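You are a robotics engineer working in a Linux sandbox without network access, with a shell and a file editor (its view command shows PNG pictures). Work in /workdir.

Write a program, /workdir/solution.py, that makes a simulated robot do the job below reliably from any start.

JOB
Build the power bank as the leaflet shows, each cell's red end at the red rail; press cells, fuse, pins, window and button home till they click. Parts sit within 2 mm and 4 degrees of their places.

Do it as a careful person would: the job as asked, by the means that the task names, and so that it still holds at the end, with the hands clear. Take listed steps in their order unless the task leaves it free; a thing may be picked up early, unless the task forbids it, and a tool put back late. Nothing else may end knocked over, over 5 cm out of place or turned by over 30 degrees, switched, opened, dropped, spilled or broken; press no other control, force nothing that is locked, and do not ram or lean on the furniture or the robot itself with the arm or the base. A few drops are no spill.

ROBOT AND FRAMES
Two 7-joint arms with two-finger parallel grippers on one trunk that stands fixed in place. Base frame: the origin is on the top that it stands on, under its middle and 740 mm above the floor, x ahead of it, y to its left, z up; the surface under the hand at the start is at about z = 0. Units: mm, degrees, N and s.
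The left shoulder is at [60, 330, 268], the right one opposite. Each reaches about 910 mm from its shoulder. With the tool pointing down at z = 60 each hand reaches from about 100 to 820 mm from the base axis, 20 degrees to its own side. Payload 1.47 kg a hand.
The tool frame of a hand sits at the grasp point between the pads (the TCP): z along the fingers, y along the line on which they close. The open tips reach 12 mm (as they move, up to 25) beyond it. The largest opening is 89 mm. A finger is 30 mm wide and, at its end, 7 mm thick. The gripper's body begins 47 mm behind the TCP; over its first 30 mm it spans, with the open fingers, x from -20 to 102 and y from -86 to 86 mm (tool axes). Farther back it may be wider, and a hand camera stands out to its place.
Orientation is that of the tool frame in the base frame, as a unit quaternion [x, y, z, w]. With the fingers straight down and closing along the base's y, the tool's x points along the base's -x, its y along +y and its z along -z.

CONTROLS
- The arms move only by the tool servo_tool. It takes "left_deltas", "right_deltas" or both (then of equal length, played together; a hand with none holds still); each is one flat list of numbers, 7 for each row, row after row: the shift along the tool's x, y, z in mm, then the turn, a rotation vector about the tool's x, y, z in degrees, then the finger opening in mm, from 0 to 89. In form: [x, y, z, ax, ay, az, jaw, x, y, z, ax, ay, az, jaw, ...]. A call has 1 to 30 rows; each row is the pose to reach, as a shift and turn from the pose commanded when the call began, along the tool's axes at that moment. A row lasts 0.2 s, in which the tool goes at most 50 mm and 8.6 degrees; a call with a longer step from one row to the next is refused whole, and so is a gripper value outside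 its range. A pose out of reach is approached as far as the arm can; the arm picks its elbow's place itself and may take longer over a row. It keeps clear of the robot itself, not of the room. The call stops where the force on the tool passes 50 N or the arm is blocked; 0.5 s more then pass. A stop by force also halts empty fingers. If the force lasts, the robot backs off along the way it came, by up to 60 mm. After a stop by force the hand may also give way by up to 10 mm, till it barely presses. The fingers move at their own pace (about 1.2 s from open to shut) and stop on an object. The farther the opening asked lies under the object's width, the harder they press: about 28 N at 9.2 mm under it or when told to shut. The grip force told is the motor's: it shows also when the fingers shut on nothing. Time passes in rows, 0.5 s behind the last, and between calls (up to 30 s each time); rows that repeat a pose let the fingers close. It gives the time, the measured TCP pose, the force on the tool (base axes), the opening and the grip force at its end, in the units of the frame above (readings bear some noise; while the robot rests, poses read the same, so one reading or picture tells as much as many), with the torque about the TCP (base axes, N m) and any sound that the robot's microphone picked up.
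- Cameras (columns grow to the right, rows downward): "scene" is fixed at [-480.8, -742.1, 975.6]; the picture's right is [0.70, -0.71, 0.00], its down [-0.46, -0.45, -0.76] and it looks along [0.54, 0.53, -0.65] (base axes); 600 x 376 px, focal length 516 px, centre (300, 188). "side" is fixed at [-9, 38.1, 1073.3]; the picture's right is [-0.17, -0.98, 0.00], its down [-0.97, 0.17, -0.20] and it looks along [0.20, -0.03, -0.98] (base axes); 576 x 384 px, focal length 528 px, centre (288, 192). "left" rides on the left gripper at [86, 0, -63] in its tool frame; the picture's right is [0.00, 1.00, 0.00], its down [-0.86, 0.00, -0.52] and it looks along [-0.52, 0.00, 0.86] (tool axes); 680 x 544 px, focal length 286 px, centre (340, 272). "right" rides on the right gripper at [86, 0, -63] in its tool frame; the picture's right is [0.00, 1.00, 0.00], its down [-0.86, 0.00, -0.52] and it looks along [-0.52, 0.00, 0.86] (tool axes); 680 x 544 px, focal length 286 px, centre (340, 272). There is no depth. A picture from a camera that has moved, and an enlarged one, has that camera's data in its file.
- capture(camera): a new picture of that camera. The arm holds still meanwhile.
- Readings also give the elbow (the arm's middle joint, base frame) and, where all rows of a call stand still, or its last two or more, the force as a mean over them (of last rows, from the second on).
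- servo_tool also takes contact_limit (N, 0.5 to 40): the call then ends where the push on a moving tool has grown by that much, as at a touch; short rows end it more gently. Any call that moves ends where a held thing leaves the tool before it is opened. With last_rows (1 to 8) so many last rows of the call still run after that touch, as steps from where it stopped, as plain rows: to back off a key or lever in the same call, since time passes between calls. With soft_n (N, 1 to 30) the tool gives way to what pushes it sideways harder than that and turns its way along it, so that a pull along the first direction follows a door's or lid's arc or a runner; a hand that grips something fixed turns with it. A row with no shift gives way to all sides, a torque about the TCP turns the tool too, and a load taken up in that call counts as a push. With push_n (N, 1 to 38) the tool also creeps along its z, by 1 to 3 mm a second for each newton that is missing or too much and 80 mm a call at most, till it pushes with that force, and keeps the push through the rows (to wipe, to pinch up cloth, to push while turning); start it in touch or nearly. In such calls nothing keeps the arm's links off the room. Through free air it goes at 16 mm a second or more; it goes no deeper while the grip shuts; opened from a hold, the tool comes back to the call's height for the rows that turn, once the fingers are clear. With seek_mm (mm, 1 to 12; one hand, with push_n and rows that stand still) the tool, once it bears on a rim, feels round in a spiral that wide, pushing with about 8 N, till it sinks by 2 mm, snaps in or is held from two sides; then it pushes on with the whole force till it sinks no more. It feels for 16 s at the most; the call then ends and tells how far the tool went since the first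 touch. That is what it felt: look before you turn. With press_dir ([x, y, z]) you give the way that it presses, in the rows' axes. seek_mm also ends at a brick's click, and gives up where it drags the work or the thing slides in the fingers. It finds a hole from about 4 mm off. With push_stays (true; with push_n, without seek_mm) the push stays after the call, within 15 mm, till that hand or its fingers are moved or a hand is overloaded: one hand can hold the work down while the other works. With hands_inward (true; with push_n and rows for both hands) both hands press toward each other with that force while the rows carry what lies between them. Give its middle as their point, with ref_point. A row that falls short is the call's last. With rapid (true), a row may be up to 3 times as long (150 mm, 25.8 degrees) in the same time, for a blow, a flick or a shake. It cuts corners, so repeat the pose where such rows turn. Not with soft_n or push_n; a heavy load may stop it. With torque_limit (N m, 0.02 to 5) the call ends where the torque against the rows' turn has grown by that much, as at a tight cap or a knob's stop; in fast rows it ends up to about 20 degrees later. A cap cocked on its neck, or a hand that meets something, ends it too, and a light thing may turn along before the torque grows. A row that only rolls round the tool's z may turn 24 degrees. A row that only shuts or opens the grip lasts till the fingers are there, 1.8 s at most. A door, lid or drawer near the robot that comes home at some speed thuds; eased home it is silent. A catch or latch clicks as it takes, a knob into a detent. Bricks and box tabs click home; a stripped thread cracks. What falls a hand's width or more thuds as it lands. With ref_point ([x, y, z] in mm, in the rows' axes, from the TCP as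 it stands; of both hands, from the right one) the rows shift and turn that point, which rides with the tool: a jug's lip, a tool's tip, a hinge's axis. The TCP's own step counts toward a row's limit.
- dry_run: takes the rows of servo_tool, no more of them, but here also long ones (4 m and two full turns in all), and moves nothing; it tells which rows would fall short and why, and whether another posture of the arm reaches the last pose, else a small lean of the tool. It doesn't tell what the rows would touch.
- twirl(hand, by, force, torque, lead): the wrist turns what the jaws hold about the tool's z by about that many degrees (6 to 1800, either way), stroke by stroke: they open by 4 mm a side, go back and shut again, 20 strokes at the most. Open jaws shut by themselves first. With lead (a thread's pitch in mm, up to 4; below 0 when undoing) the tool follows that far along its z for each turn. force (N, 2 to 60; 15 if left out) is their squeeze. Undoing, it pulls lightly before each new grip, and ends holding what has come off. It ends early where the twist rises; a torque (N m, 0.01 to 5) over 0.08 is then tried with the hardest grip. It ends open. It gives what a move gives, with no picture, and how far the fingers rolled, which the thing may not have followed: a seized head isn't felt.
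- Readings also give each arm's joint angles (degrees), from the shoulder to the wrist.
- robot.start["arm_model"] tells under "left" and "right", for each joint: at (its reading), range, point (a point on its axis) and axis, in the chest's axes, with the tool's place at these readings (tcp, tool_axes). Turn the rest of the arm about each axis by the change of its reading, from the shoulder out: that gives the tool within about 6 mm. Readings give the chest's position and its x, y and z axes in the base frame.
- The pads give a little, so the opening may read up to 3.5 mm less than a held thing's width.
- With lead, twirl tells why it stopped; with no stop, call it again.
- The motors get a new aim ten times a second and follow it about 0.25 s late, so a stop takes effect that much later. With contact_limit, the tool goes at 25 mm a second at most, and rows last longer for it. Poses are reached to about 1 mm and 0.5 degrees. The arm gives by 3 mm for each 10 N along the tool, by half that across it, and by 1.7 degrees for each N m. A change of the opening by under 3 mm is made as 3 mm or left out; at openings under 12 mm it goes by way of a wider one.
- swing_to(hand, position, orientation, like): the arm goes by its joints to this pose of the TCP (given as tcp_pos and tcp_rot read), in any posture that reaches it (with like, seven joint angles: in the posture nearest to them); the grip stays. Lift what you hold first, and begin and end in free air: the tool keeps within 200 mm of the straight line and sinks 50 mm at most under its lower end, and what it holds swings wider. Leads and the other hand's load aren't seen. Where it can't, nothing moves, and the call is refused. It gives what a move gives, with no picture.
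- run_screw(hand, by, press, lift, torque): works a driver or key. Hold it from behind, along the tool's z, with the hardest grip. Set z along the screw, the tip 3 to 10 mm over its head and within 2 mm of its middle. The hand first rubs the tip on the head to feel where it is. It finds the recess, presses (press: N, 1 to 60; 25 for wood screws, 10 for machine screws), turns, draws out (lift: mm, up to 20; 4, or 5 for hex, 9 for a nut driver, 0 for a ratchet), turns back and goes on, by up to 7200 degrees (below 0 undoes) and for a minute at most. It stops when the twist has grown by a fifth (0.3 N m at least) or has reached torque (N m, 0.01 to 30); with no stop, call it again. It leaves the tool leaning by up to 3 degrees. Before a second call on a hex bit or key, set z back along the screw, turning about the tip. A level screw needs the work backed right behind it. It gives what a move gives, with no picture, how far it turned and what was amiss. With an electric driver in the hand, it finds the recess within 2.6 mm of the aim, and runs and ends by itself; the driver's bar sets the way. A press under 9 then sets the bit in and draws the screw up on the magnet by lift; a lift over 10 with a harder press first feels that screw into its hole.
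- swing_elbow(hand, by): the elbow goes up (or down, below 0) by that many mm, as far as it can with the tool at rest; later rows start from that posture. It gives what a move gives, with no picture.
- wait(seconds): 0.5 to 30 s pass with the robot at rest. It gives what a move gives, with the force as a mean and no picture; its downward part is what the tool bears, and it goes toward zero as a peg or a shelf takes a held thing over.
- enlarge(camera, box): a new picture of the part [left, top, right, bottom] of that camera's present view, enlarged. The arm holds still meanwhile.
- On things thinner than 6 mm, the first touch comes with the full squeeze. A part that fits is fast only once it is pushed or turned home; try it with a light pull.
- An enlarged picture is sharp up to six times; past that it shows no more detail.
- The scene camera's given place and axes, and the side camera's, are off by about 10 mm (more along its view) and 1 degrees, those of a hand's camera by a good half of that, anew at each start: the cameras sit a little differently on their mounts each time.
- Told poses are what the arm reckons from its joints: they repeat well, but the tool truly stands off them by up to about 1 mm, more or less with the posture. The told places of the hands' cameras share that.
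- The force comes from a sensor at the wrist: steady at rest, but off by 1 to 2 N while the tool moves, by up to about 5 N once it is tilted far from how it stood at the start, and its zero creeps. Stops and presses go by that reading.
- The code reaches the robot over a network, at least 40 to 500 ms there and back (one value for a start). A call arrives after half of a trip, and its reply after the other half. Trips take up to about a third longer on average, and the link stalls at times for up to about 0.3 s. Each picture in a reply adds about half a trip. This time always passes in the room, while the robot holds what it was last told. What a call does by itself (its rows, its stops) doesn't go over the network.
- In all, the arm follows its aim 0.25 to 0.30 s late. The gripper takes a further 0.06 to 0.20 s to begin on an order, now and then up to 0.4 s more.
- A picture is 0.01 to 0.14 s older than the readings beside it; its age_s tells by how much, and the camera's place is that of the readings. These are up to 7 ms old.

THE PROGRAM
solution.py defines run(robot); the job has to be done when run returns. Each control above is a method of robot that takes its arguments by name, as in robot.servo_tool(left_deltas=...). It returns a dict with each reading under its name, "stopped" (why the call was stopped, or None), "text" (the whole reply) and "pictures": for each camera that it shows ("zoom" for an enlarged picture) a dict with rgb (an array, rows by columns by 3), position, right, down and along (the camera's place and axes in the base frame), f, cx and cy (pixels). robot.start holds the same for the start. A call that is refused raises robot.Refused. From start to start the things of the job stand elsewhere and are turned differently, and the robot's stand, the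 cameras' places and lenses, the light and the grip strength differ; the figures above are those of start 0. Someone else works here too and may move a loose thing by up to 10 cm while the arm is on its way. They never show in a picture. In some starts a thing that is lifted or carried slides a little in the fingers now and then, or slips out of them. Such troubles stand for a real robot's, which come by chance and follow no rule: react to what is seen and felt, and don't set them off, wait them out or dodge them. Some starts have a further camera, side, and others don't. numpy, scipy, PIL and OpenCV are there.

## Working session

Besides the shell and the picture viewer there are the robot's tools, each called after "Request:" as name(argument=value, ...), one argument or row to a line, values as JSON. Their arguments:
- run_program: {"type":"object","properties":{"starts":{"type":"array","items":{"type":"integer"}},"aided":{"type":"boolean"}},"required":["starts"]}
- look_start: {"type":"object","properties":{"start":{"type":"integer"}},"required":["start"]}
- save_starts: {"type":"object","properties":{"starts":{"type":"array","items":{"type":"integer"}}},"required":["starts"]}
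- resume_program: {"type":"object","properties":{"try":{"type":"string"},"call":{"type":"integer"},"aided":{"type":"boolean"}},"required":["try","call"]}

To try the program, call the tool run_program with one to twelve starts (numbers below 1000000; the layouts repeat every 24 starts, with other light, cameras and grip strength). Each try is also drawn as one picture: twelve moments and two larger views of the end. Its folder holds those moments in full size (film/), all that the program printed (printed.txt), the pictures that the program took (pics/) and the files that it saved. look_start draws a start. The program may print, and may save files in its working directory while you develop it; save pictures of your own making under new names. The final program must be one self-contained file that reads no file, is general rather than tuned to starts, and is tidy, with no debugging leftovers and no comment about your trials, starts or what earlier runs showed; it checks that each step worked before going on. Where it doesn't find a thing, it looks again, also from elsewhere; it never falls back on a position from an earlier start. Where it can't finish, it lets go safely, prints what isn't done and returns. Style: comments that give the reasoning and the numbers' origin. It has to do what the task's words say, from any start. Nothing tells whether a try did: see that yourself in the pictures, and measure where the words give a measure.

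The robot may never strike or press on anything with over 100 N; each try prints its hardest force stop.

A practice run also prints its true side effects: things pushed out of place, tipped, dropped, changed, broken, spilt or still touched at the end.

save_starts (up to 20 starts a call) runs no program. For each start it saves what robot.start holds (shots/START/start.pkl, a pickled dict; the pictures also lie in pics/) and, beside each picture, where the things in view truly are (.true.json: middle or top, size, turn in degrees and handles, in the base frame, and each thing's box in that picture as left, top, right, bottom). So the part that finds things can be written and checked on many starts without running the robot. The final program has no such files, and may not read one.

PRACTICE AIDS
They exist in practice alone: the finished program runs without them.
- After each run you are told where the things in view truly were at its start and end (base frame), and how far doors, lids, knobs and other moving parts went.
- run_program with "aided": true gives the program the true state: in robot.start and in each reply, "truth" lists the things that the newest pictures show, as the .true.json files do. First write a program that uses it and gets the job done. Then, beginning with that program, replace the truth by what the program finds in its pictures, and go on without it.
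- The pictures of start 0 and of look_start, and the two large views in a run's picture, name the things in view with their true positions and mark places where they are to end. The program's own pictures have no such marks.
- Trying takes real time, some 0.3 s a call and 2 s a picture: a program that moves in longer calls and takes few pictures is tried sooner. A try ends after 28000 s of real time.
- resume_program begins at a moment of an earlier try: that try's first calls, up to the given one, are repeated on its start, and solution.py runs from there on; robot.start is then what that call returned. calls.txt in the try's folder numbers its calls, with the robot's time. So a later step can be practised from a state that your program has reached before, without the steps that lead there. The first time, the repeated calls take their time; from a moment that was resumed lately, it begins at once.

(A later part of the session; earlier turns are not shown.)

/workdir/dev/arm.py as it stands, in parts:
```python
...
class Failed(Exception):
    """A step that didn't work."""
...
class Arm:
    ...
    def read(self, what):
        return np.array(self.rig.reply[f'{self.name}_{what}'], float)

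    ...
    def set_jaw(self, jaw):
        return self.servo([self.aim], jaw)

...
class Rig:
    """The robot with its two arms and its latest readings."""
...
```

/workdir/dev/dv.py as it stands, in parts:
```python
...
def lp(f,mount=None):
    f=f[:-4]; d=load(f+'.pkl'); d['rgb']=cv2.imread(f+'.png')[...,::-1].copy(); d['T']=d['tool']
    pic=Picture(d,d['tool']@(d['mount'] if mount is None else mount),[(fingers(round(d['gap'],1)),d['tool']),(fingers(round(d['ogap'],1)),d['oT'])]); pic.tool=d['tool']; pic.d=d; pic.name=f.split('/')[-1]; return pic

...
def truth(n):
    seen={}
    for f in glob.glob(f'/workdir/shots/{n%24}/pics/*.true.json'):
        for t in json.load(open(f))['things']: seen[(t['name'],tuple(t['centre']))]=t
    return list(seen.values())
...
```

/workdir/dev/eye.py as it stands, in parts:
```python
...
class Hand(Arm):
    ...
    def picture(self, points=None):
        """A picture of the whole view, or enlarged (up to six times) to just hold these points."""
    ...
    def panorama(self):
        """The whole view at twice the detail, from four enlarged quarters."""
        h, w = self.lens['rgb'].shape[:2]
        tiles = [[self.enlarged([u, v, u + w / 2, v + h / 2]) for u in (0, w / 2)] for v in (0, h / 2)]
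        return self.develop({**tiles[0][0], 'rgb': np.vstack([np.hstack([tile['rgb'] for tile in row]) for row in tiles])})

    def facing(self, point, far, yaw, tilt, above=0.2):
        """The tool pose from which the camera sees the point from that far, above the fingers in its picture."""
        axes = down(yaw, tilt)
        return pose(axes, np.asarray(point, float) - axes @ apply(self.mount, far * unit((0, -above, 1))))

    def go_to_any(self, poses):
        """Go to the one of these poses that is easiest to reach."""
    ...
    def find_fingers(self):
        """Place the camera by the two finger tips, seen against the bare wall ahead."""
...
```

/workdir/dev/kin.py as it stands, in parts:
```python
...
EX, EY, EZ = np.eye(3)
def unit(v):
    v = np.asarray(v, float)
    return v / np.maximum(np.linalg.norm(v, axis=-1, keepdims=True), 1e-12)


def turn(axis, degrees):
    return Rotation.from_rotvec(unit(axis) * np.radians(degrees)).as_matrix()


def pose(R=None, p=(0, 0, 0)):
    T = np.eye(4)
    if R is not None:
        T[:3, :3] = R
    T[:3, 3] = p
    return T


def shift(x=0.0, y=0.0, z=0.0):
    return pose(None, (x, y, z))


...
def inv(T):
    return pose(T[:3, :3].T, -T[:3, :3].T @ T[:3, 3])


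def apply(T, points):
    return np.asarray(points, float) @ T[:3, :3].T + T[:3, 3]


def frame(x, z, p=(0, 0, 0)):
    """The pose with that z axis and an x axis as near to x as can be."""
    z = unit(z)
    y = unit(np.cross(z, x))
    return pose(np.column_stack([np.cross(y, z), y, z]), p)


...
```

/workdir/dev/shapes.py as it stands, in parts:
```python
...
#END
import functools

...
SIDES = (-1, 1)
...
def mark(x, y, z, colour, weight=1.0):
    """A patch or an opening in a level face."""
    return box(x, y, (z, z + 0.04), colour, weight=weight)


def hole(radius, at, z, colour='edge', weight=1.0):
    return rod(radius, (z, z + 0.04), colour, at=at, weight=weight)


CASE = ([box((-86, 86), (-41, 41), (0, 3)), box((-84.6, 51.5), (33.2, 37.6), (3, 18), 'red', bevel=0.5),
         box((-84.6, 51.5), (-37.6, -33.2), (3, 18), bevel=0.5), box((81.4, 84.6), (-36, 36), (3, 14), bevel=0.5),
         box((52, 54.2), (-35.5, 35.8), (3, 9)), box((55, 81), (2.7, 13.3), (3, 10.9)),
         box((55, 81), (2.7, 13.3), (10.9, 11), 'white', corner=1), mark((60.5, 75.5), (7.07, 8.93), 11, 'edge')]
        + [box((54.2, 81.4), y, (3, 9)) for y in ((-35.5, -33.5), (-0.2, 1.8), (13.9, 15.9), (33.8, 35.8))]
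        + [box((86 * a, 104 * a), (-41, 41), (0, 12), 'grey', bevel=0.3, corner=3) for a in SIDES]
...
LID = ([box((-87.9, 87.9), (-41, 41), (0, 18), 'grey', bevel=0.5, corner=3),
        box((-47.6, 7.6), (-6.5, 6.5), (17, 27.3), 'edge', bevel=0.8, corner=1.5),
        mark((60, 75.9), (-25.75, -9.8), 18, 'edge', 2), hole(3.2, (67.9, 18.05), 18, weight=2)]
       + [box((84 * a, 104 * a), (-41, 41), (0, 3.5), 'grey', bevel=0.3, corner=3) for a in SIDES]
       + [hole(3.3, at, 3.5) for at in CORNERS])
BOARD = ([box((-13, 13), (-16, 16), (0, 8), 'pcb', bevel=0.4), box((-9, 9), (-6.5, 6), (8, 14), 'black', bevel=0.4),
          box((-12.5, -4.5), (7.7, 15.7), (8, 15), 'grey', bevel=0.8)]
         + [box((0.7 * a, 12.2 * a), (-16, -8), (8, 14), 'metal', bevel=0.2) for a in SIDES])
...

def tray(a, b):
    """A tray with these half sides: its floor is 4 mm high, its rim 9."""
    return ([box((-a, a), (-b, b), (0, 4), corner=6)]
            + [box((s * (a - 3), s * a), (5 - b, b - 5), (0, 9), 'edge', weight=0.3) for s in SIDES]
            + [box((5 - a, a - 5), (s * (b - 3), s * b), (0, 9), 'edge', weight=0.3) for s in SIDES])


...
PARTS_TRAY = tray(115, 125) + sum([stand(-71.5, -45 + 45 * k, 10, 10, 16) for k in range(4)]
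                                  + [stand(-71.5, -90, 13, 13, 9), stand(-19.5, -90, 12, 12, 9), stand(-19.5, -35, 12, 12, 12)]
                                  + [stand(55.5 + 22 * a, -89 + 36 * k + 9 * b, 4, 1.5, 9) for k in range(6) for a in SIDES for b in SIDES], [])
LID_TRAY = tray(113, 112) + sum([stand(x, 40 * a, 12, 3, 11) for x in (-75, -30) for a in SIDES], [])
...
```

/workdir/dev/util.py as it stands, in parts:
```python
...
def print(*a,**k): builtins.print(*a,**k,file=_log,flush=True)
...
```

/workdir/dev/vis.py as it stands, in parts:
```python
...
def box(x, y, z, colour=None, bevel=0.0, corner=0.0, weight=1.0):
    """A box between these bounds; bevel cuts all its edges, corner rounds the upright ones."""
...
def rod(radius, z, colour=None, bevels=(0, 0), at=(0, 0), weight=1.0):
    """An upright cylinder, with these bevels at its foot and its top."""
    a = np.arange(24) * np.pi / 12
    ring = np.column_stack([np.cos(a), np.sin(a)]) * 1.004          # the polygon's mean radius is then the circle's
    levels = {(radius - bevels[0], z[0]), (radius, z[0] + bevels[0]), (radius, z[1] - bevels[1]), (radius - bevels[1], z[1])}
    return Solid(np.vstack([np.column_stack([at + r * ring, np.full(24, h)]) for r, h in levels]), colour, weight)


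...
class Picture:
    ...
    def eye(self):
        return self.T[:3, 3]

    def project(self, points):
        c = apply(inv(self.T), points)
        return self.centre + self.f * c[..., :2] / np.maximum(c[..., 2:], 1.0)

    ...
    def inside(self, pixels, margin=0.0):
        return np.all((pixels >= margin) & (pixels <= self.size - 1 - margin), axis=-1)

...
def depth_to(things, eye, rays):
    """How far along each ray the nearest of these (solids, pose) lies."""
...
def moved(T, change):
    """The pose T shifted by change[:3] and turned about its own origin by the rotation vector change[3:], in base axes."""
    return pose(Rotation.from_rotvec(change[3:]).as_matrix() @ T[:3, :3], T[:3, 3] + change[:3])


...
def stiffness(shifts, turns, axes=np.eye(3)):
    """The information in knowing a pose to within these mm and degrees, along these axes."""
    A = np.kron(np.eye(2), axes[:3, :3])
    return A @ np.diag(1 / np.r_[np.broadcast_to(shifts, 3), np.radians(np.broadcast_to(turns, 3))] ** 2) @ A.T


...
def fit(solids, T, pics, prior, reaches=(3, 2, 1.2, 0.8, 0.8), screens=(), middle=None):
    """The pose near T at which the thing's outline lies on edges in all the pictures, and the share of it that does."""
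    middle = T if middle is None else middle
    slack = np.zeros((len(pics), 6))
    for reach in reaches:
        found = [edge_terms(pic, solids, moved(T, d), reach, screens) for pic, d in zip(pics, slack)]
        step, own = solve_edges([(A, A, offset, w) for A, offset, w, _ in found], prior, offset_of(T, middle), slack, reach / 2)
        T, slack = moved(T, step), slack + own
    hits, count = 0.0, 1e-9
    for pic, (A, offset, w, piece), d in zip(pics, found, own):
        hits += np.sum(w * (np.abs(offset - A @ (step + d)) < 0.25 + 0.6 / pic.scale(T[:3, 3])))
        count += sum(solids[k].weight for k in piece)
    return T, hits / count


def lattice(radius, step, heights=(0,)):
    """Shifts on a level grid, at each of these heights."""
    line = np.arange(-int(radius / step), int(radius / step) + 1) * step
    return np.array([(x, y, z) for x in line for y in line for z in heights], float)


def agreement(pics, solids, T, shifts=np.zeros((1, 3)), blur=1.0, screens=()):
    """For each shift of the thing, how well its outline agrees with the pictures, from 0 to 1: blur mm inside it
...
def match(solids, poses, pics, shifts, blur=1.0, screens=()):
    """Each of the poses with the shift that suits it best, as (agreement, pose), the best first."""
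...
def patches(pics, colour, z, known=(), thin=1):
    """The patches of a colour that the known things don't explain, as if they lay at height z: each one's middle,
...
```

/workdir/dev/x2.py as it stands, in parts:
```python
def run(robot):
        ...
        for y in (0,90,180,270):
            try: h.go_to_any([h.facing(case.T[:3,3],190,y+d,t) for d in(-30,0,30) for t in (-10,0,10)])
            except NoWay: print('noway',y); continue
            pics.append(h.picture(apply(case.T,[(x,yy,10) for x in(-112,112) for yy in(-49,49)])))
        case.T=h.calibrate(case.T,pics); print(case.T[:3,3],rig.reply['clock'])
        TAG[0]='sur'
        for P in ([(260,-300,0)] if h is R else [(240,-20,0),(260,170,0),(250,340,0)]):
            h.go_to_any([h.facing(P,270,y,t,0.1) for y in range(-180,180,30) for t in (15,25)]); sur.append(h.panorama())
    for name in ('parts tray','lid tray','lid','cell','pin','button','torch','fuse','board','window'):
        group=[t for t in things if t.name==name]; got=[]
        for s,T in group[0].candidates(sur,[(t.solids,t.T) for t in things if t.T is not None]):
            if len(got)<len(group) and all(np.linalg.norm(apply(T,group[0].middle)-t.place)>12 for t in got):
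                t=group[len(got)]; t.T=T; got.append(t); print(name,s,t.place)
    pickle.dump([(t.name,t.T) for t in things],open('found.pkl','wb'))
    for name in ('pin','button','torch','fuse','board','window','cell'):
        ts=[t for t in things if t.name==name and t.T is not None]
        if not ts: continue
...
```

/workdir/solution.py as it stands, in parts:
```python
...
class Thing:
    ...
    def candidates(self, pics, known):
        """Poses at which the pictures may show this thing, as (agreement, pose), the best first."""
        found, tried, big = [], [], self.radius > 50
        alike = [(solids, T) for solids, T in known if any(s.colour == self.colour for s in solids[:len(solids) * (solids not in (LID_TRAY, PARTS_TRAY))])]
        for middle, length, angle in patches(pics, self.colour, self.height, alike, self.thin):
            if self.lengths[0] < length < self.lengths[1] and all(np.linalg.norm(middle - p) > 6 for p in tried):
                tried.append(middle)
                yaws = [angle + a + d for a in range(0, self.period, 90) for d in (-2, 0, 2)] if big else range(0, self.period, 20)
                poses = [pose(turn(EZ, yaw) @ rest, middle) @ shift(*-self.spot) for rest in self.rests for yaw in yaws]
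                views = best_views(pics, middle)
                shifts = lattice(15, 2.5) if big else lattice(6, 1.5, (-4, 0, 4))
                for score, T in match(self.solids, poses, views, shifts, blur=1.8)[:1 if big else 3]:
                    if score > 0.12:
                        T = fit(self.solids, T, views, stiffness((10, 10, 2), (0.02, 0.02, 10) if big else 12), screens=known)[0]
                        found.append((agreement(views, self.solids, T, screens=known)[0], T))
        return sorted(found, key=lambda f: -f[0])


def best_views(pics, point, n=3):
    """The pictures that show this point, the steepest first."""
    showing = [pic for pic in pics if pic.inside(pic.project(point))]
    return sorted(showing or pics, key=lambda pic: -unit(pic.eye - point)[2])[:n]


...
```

```bash
cd /workdir/dev; python3 - <<'E'
s=open('shapes.py').read()
a=s.index("BOARD = (["); b=s.index("def tray(")
s=s[:a]+'''BOARD = ([box((-13, 13), (-16, 16), (0, 8.9), 'pcb', bevel=0.3), box((-9, 9), (-8, 6), (8, 15), 'black', bevel=0.2),
          box((-12, -4), (8, 15.8), (8, 15.1), 'grey', bevel=0.7)]
         + [box((0.75 * a, 12.2 * a), (-15.9, -8.1), (8, 15), 'metal', bevel=0.15) for a in SIDES])
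TORCH = [box((-13, 13), (-7.9, 7.9), (0, 15), 'white', bevel=1.1), box((-9.5, 9.5), (4.5, 8.15), (13, 15.15), 'yellow', bevel=0.3, weight=2)]
FUSE = ([box((-9.4, 9.4), (-2.6, 2.6), (0, 12.15), 'yellow', bevel=0.55)]
        + [box((2.1 * a, 7.1 * a), (-0.3, 0.3), (-6.35, 0.5), 'edge') for a in SIDES])
CELL = [rod(9, (-32.2, 22.2), 'green', (0.7, 0)), rod(9, (22.2, 32.2), 'red', (0, 0.7), weight=1.5)]
PAD = [box((-67, 67), (-6, 6), (0, 5), 'white', bevel=0.4)]
PIN = [rod(6.8, (0, 13.05), 'orange', (0, 1.3)), rod(2.5, (-12, 1), 'orange', (1, 0), weight=1.5)]
WINDOW = [box((-11.9, 11.9), (-11.9, 11.9), (0, 6.3), 'metal', bevel=0.7), mark((-8.9, 8.9), (-8.9, 8.9), 6.5, 'black', 2),
          box((-7.6, 7.6), (-7.6, 7.6), (-3, 0.5))]
BUTTON = [rod(7.4, (0, 7.9), 'red', (0, 1)), rod(2.95, (-5, 1), 'red', (1.1, 0), weight=1.5), hole(6.4, (0, 0), 7.9, weight=0.5)]


'''+s[b:]
open('shapes.py','w').write(s)
s=open('vis.py').read()
s=s.replace('''    """The pose near T at which the thing's outline lies on edges in all the pictures, and the share of it that does."""''',
'''    """The pose near T at which the thing's outline lies on edges in all the pictures, as the arm reckons it from where it
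    took the last one, and the share of the outline that does."""''')
s=s.replace("    return T, hits / count\n","    return moved(T, slack[-1]), hits / count\n")
open('vis.py','w').write(s)
E
cat > find.py <<'E'
#IMPORTS
from eye import *
#END

UP, DOWN = (0, 0, 1), (0, 0, -1)
FLANKS = [(1, 0, 0), (-1, 0, 0), (0, 1, 0), (0, -1, 0)]


def resting(up):
    """The orientation of a thing that turns this side of it up."""
    return frame(EX if abs(unit(up)[0]) < 0.9 else EY, up)[:3, :3].T


class Thing:
    """A thing on the table or in a hand. It is found by cues: a colour, the least and most length and the least
    width of its patch, and that patch's middle on the thing. ups: the sides that it may turn up. period: the turn about
    its z axis after which it looks the same; 0 if it is round. levels: how high its lowest point may lie."""

    def __init__(self, name, solids, cues, ups=(UP,), period=360, levels=(0, 4.5)):
        self.name, self.solids, self.cues, self.ups, self.period, self.levels = name, solids, cues, ups, period, levels
        self.points = np.vstack([s.points for s in solids])
        self.middle = (self.points.min(axis=0) + self.points.max(axis=0)) / 2
        self.radius = np.linalg.norm(self.points - self.middle, axis=1).max()
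        self.big = self.radius > 100
        self.hand = self.local = None

    @property
    def T(self):
        return self.local if self.hand is None else self.hand.T @ self.local

    @property
    def place(self):
        return apply(self.T, self.middle)

    def put(self, T, hand=None):
        """Note its pose (None if it is lost), and the hand that holds it."""
        self.hand, self.local = hand, T if hand is None else inv(hand.T) @ T

    def leeway(self, height=0.7):
        return stiffness((10, 10, height), (0.1, 0.1, 10) if self.big else (4, 4, 10) if self.radius > 25 else 12)

    def locate(self, pics, spot, point, known, radius, angle=None):
        """Its best pose with that spot of it within radius of the point, as (agreement, pose). angle: that of its sides."""
        found = []
        for up in self.ups:
            period = (self.period or 1) if up in (UP, DOWN) else 360
            yaws = np.arange(0, period, min(20, 280 / self.radius))
            if angle is not None:
                yaws = [angle + a + d for a in range(0, period, 90) for d in (-2, 0, 2)]
            poses = [pose(turn(EZ, yaw) @ resting(up), point) @ shift(*-np.asarray(spot, float)) for yaw in yaws]
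            poses = [shift(z=-apply(T, self.points)[:, 2].min()) @ T for T in poses]
            found += match(self.solids, poses, pics, lattice(radius, max(1.5, radius / 6), self.levels), max(1.6, radius / 8))[:1]
        best = max(score for score, _ in found)
        poses = [fit(self.solids, T, pics, self.leeway(), screens=known)[0] for score, T in found if score > max(0.15, 0.7 * best)]
        return max([(agreement(pics, self.solids, T, blur=0.6, screens=known)[0], T) for T in poses] or [(0, None)], key=lambda f: f[0])

    def candidates(self, pics, known):
        """Poses at which the pictures may show this thing, as (agreement, pose), the best first."""
        found = []
        for colour, shortest, longest, thin, spot in self.cues:
            alike = [(solids, T) for solids, T in known if solids not in (LID_TRAY, PARTS_TRAY) and any(s.colour == colour for s in solids)]
            height, tried = np.mean(self.levels) + (spot[2] if self.big else 7), []
            for middle, length, angle in patches(pics, colour, height, alike, thin):
                if shortest < length < longest and all(np.linalg.norm(middle - p) > 6 for p in tried):
                    tried.append(middle)
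                    long = self.radius > 50
                    found.append(self.locate(best_views(pics, middle), spot, middle, known, 15 if long else 7.5, angle if long else None))
        return sorted(found, key=lambda f: -f[0])


def best_views(pics, point, n=3):
    """The pictures that show this point, the steepest first."""
    showing = [pic for pic in pics if pic.inside(pic.project(point)) and np.isinf(depth_to(pic.screens, pic.eye, np.array([point - pic.eye]))[0])]
    return sorted(showing or pics, key=lambda pic: -unit(pic.eye - point)[2])[:n]


def all_things():
    """The things, in the order in which they are looked for: what is found explains its patches away."""
    rolling = [UP, (0, 1, 0.35), (0, 1, 0), (0, 1, -0.35), DOWN]
    return ([Thing('case', CASE, [('red', 70, 160, 1, (-16.5, 35.4, 18)), ('grey', 170, 250, 21, (0, 0, 12))], levels=(0,)),
             Thing('parts tray', PARTS_TRAY, [('blue', 200, 300, 3, (0, 0, 4))], levels=(0,)),
             Thing('lid tray', LID_TRAY, [('blue', 200, 300, 3, (0, 0, 4))], levels=(0,)),
             Thing('lid', LID, [('grey', 150, 240, 21, (0, 0, 18))])]
            + [Thing('pad', PAD, [('white', 100, 160, 7, (0, 0, 5))], period=180, levels=(0, 5, 11)) for _ in range(2)]
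            + [Thing('cell', CELL, [('red', 10, 45, 3, (0, 0, 27))], [(0, 1, -0.17), (0, 1, 0), (0, 1, 0.17)], 0) for _ in range(6)]
            + [Thing('pin', PIN, [('orange', 8, 45, 5, (0, 0, 6))], rolling, 0) for _ in range(4)]
            + [Thing('button', BUTTON, [('red', 8, 30, 5, (0, 0, 4))], rolling, 0),
               Thing('torch', TORCH, [('yellow', 8, 30, 1, (0, 6.5, 14))]),
               Thing('fuse', FUSE, [('yellow', 8, 35, 3, (0, 0, 6))], [UP, (0, 1, 0)], 180),
               Thing('board', BOARD, [('black', 8, 50, 5, (0, 0, 13)), ('pcb', 15, 50, 1, (0, 3, 8))]),
               Thing('window', WINDOW, [('black', 10, 35, 7, (0, 0, 6))], period=90)])


SURE = 0.4                                                          # things agree by 0.5 to 0.9, look-alikes by less
SPOTS = (('right', (260, -300)), ('left', (240, -20)), ('left', (260, 170)), ('left', (250, 340)))     # these cover the table


class Bench:
    """The robot, and what it knows of the things on the table."""

    def __init__(self, robot):
        self.rig = Rig(robot, Hand)
        self.things = all_things()
        self.case = self.things[0]
        self.random = np.random.default_rng(2)

    def known(self, *but):
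        return [(thing.solids, thing.T) for thing in self.things if thing.local is not None and thing not in but]

    def overlook(self, hand, spot, stray=0.0):
        """A panorama of the table round this spot, from a viewpoint that strays by about so many mm."""
        point = np.array([*(spot + self.random.normal(0, stray, 2)), 0])
        yaws = self.random.permutation(12)[:4 if stray else 12] * 30
        hand.set_jaw(89)
        hand.go_to_any([hand.facing(point, 270, yaw, tilt, 0.1) for yaw in yaws for tilt in (15, 25)])
        return hand.panorama()

    def calibrate(self):
        """Find each camera's place on its hand, by its own fingers and by the case seen from all round."""
        hands = self.rig.right, self.rig.left
        for hand in hands:
            hand.find_fingers()
        for stray in (0, 30, 60, 60):
            self.search([self.overlook(hands[0], (220, -80), stray)], [self.case])
            if self.case.T is not None:
                break
        else:
            raise Failed('the case is nowhere to be seen')
        for hand in hands:
            pics = []
            for yaw in range(0, 360, 90):
                with contextlib.suppress(NoWay):
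                    hand.go_to_any([hand.facing(self.case.T[:3, 3], 190, yaw + d, tilt) for d in (-30, 0, 30) for tilt in (-10, 0, 10)])
                    pics.append(hand.picture(apply(self.case.T, self.case.points * 1.1)))
            self.case.put(hand.calibrate(self.case.T, pics))

    def search(self, pics, things):
        """Look in the pictures for those of these things that are lost."""
        for name in dict.fromkeys(thing.name for thing in things if thing.local is None):
            lost = [thing for thing in things if thing.name == name and thing.local is None]
            for score, T in lost[0].candidates(pics, self.known()):
                if lost and score > SURE * (0.7 if 'tray' in name else 1):
                    place = apply(T, lost[0].middle)
                    if all(np.linalg.norm(place - t.place) > 12 for t in self.things if t.local is not None and t.big == lost[0].big):
                        lost.pop().put(T)
                        print('found', name, round(score, 2), place)  #DEV
                        continue
                print('  not', name, round(score, 2), T is not None and T[:3, 3]) if score > 0.3 else 0  #DEV

    def survey(self, stray=0.0):
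        """Look over the whole table: forget what is no longer at its place, and find what is lost."""
        TAG[0] = 'sur'  #DEV
        pics = []
        for name, spot in SPOTS:
            with contextlib.suppress(NoWay):
                pics.append(self.overlook(getattr(self.rig, name), spot, stray))
        for thing in self.things:
            if thing.local is not None and thing.hand is None:
                views = best_views(pics, thing.place)
                T = fit(thing.solids, thing.T, views, thing.leeway(), screens=self.known(thing))[0]
                if agreement(views, thing.solids, T, blur=0.6, screens=self.known(thing))[0] < 0.75 * SURE:
                    print('gone', thing.name, thing.place)  #DEV
                    thing.put(None)
        self.search(pics, self.things)

    def inspect(self, part, hand):
        """Look at a part closely from two sides, and set it and its neighbours right."""
        TAG[0] = 'look_' + part.name  #DEV
        place, pics = part.place, []
        reach = max(part.radius + 10, 42)
        views = [hand.facing(place, far + reach, yaw, tilt, 0.1) for yaw in range(0, 360, 30) for far, tilt in ((125, 0), (125, 25), (150, 45), (170, -15))]
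        for _ in range(2):
            hand.go_to_any(views)
            pics.append(hand.picture(place + reach * np.vstack([np.eye(3), -np.eye(3)])))
            views = [T for T in views if unit((T @ hand.mount)[:3, 3] - place) @ unit(pics[0].eye - place) < 0.85]      # 32 degrees on
        known = self.known(part)
        T = fit(part.solids, part.T, pics, part.leeway(1.5), screens=known)[0]
        found = [(agreement(pics, part.solids, T, blur=0.6, screens=known)[0], T)]
        if part.radius < 50:
            found.append(part.locate(pics, part.middle, place, known, 9))
        score, T = max(found, key=lambda f: f[0])
        print('inspect', part.name, [round(f[0], 2) for f in found], place, apply(T, part.middle), 'tilt', np.degrees(np.arccos(T[2, 2])).round())  #DEV
        if score < SURE:
            part.put(None)
            raise Failed(f'the {part.name} is not where it was')
        part.put(fit(part.solids, T, pics, part.leeway(1.5), (1.2, 0.8, 0.5, 0.5), known)[0])
        for thing in self.things:
            if thing is not part and thing.local is not None and thing.hand is None and np.linalg.norm(thing.place - place) < reach + thing.radius:
                T, share = fit(thing.solids, thing.T, pics, stiffness((2, 2, 0.5), (0.05, 0.05, 0.5) if thing.big else 5), screens=self.known(thing))
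                if share > 0.3:
                    thing.put(T)
        return pics
E
sed -i 's/^import functools$/import contextlib\nimport functools/' shapes.py
cat > tf.py <<'E'
from dv import *
import find
from find import *
import time
NAMES={'case':'power bank case','lid':'power bank lid','pad':'cell pad','cell':'round cell','pin':'corner pin','torch':'torch module','fuse':'flat fuse','board':'socket board'}
def one(run,n):
    pics=[lp(f) for f in sorted(glob.glob(f'/workdir/runs/{run}_start{n}/p*sur.png'))][:4]
    B=Bench.__new__(Bench); B.things=all_things(); tr=truth(n); t0=time.time(); out=f'{n}: '; L=[]
    find.print=lambda *a: L.append(a)
    B.search(pics,B.things)
    for name in dict.fromkeys(t.name for t in B.things):
        group=[t for t in B.things if t.name==name]; got=[t for t in group if t.T is not None]
        err=[min([np.linalg.norm(t.place-x['centre']) for x in tr if x['name']==NAMES.get(name)] or [0]) for t in got]
        if name=='pin': err=sorted(err)[:3]
        sc=[l[2] for l in L if l[:2]==('found',name)]; no=[l[2] for l in L if l[:2]==('  not',name) and all(np.linalg.norm(l[3]-t.T[:3,3])>25 for t in got)]
        out+=f"{name[:3]} {100*min(sc or [0]):.0f}"+(f"/{100*max(no):.0f}" if no else '')+(f" e{max(err):.0f}" if got and max(err)>3 else '')+(' MISSING' if len(got)<len(group) else '')+'; '
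    print(out,round(time.time()-t0),flush=True)
    pickle.dump([(t.name,t.T) for t in B.things],open(f'/workdir/dev/found/{n}.pkl','wb'))
if __name__=='__main__':
    from multiprocessing import Pool
    def f(a): one(*a.split(':')[:1],int(a.split(':')[1]))
    cv2.setNumThreads(1)
    with Pool(2) as p: p.map(f,sys.argv[1:],1)
E
mkdir -p found; export OMP_NUM_THREADS=1 OPENBLAS_NUM_THREADS=1; time timeout 560 python3 tf.py 015:2 016:{1,3,4,5,6,7,8,9,10,11,12} 017:{0,13,14,15,16} 019:{17,18,19}
```

```text
1: cas 70; par 42; lid 54/31; lid 71; pad 67 e7; cel 50/49 e191; pin 76/51; but 71/58; tor 59; fus 87; boa 51/32; win 51/49;  28
2: cas 62; par 37; lid 48/31; lid 66; pad 79; cel 52; pin 75/40; but 62; tor 59; fus 84; boa 48; win 64/32;  29
3: cas 72; par 47; lid 53/35; lid 69/38; pad 54 e7; cel 41/34 e5; pin 83/35; but 77/46; tor 59; fus 89; boa 52/31; win 62/44;  32
4: cas 54; par 36; lid 50; lid 48/38; pad 55; cel 42; pin 64/51; but 70/55; tor 50; fus 61; boa 55; win 43/38;  34
5: cas 63; par 45; lid 48; lid 71; pad 50 e9; cel 48; pin 73/37; but 85/39; tor 66/52; fus 70; boa 61; win 56/38;  32
6: cas 75; par 41/34; lid 51; lid 57; pad 70; cel 43; pin 56/49 e151; but 47; tor 56/35; fus 86; boa 59; win 49/31;  38
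7: cas 58; par 36; lid 50/30; lid 49; pad 62; cel 50; pin 78/60; but 66; tor 53; fus 57; boa 52; win 56/48;  30
8: cas 65; par 42; lid 52; lid 60/34; pad 75/35; cel 47; pin 83/48; but 83; tor 57; fus 67; boa 49; win 63/38;  31
9: cas 76; par 38; lid 57; lid 65; pad 72/66 e18; cel 51/37 e169; pin 73/42; but 68/56; tor 57/48; fus 56; boa 48/36; win 68/30;  33
10: cas 57; par 47; lid 47/32; lid 0/39 MISSING; pad 54; cel 48; pin 83/40; but 75/36; tor 55; fus 63; boa 50; win 68/41;  27
12: cas 72; par 39; lid 43; lid 51; pad 46; cel 48 e4; pin 81/39; but 74/69; tor 61; fus 81; boa 56; win 57/40;  29
11: cas 73; par 36; lid 48/32; lid 75; pad 62; cel 54; pin 84/48; but 70/53; tor 56; fus 89; boa 54/37; win 80/32;  33
0: cas 51; par 46; lid 43; lid 0 MISSING; pad 69 e7; cel 43; pin 54/41 e3; but 74/33; tor 0/39 MISSING; fus 75/31; boa 41; win 0/37 MISSING;  27
13: cas 62; par 34; lid 52/34; lid 64/38; pad 55 e7; cel 43/37 MISSING; pin 68/47; but 72/56; tor 51; fus 80; boa 56; win 46/38;  34
14: cas 70; par 42; lid 44/32; lid 59/41; pad 86; cel 42; pin 79/46; but 66; tor 59 e5; fus 79; boa 59/32; win 47/41;  30
15: cas 68; par 30; lid 55/32; lid 50/42; pad 76; cel 51; pin 67/48; but 68/56; tor 53/48 e178; fus 68 e175; boa 49; win 64/43;  35
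16: cas 65; par 36; lid 49/32; lid 49/40; pad 79 e13; cel 41; pin 74/57; but 71/38; tor 45; fus 74; boa 55/31; win 63/45;  27
17: cas 80; par 49; lid 45/34; lid 68/31; pad 79; cel 56; pin 80/38 e3; but 69/46; tor 60; fus 53 e7; boa 51; win 70/36;  30
18: cas 59; par 32; lid 42; lid 0/36 MISSING; pad 54; cel 41/40 MISSING; pin 69/40; but 66/54; tor 70/35; fus 68; boa 0/40 MISSING; win 54/38;  31
19: cas 71; par 42; lid 51; lid 68; pad 61 e8; cel 55/30; pin 76/45; but 77/57; tor 53; fus 83; boa 49; win 56/50;  30
real	5m18.951s
user	10m18.447s
sys	0m0.496s
```

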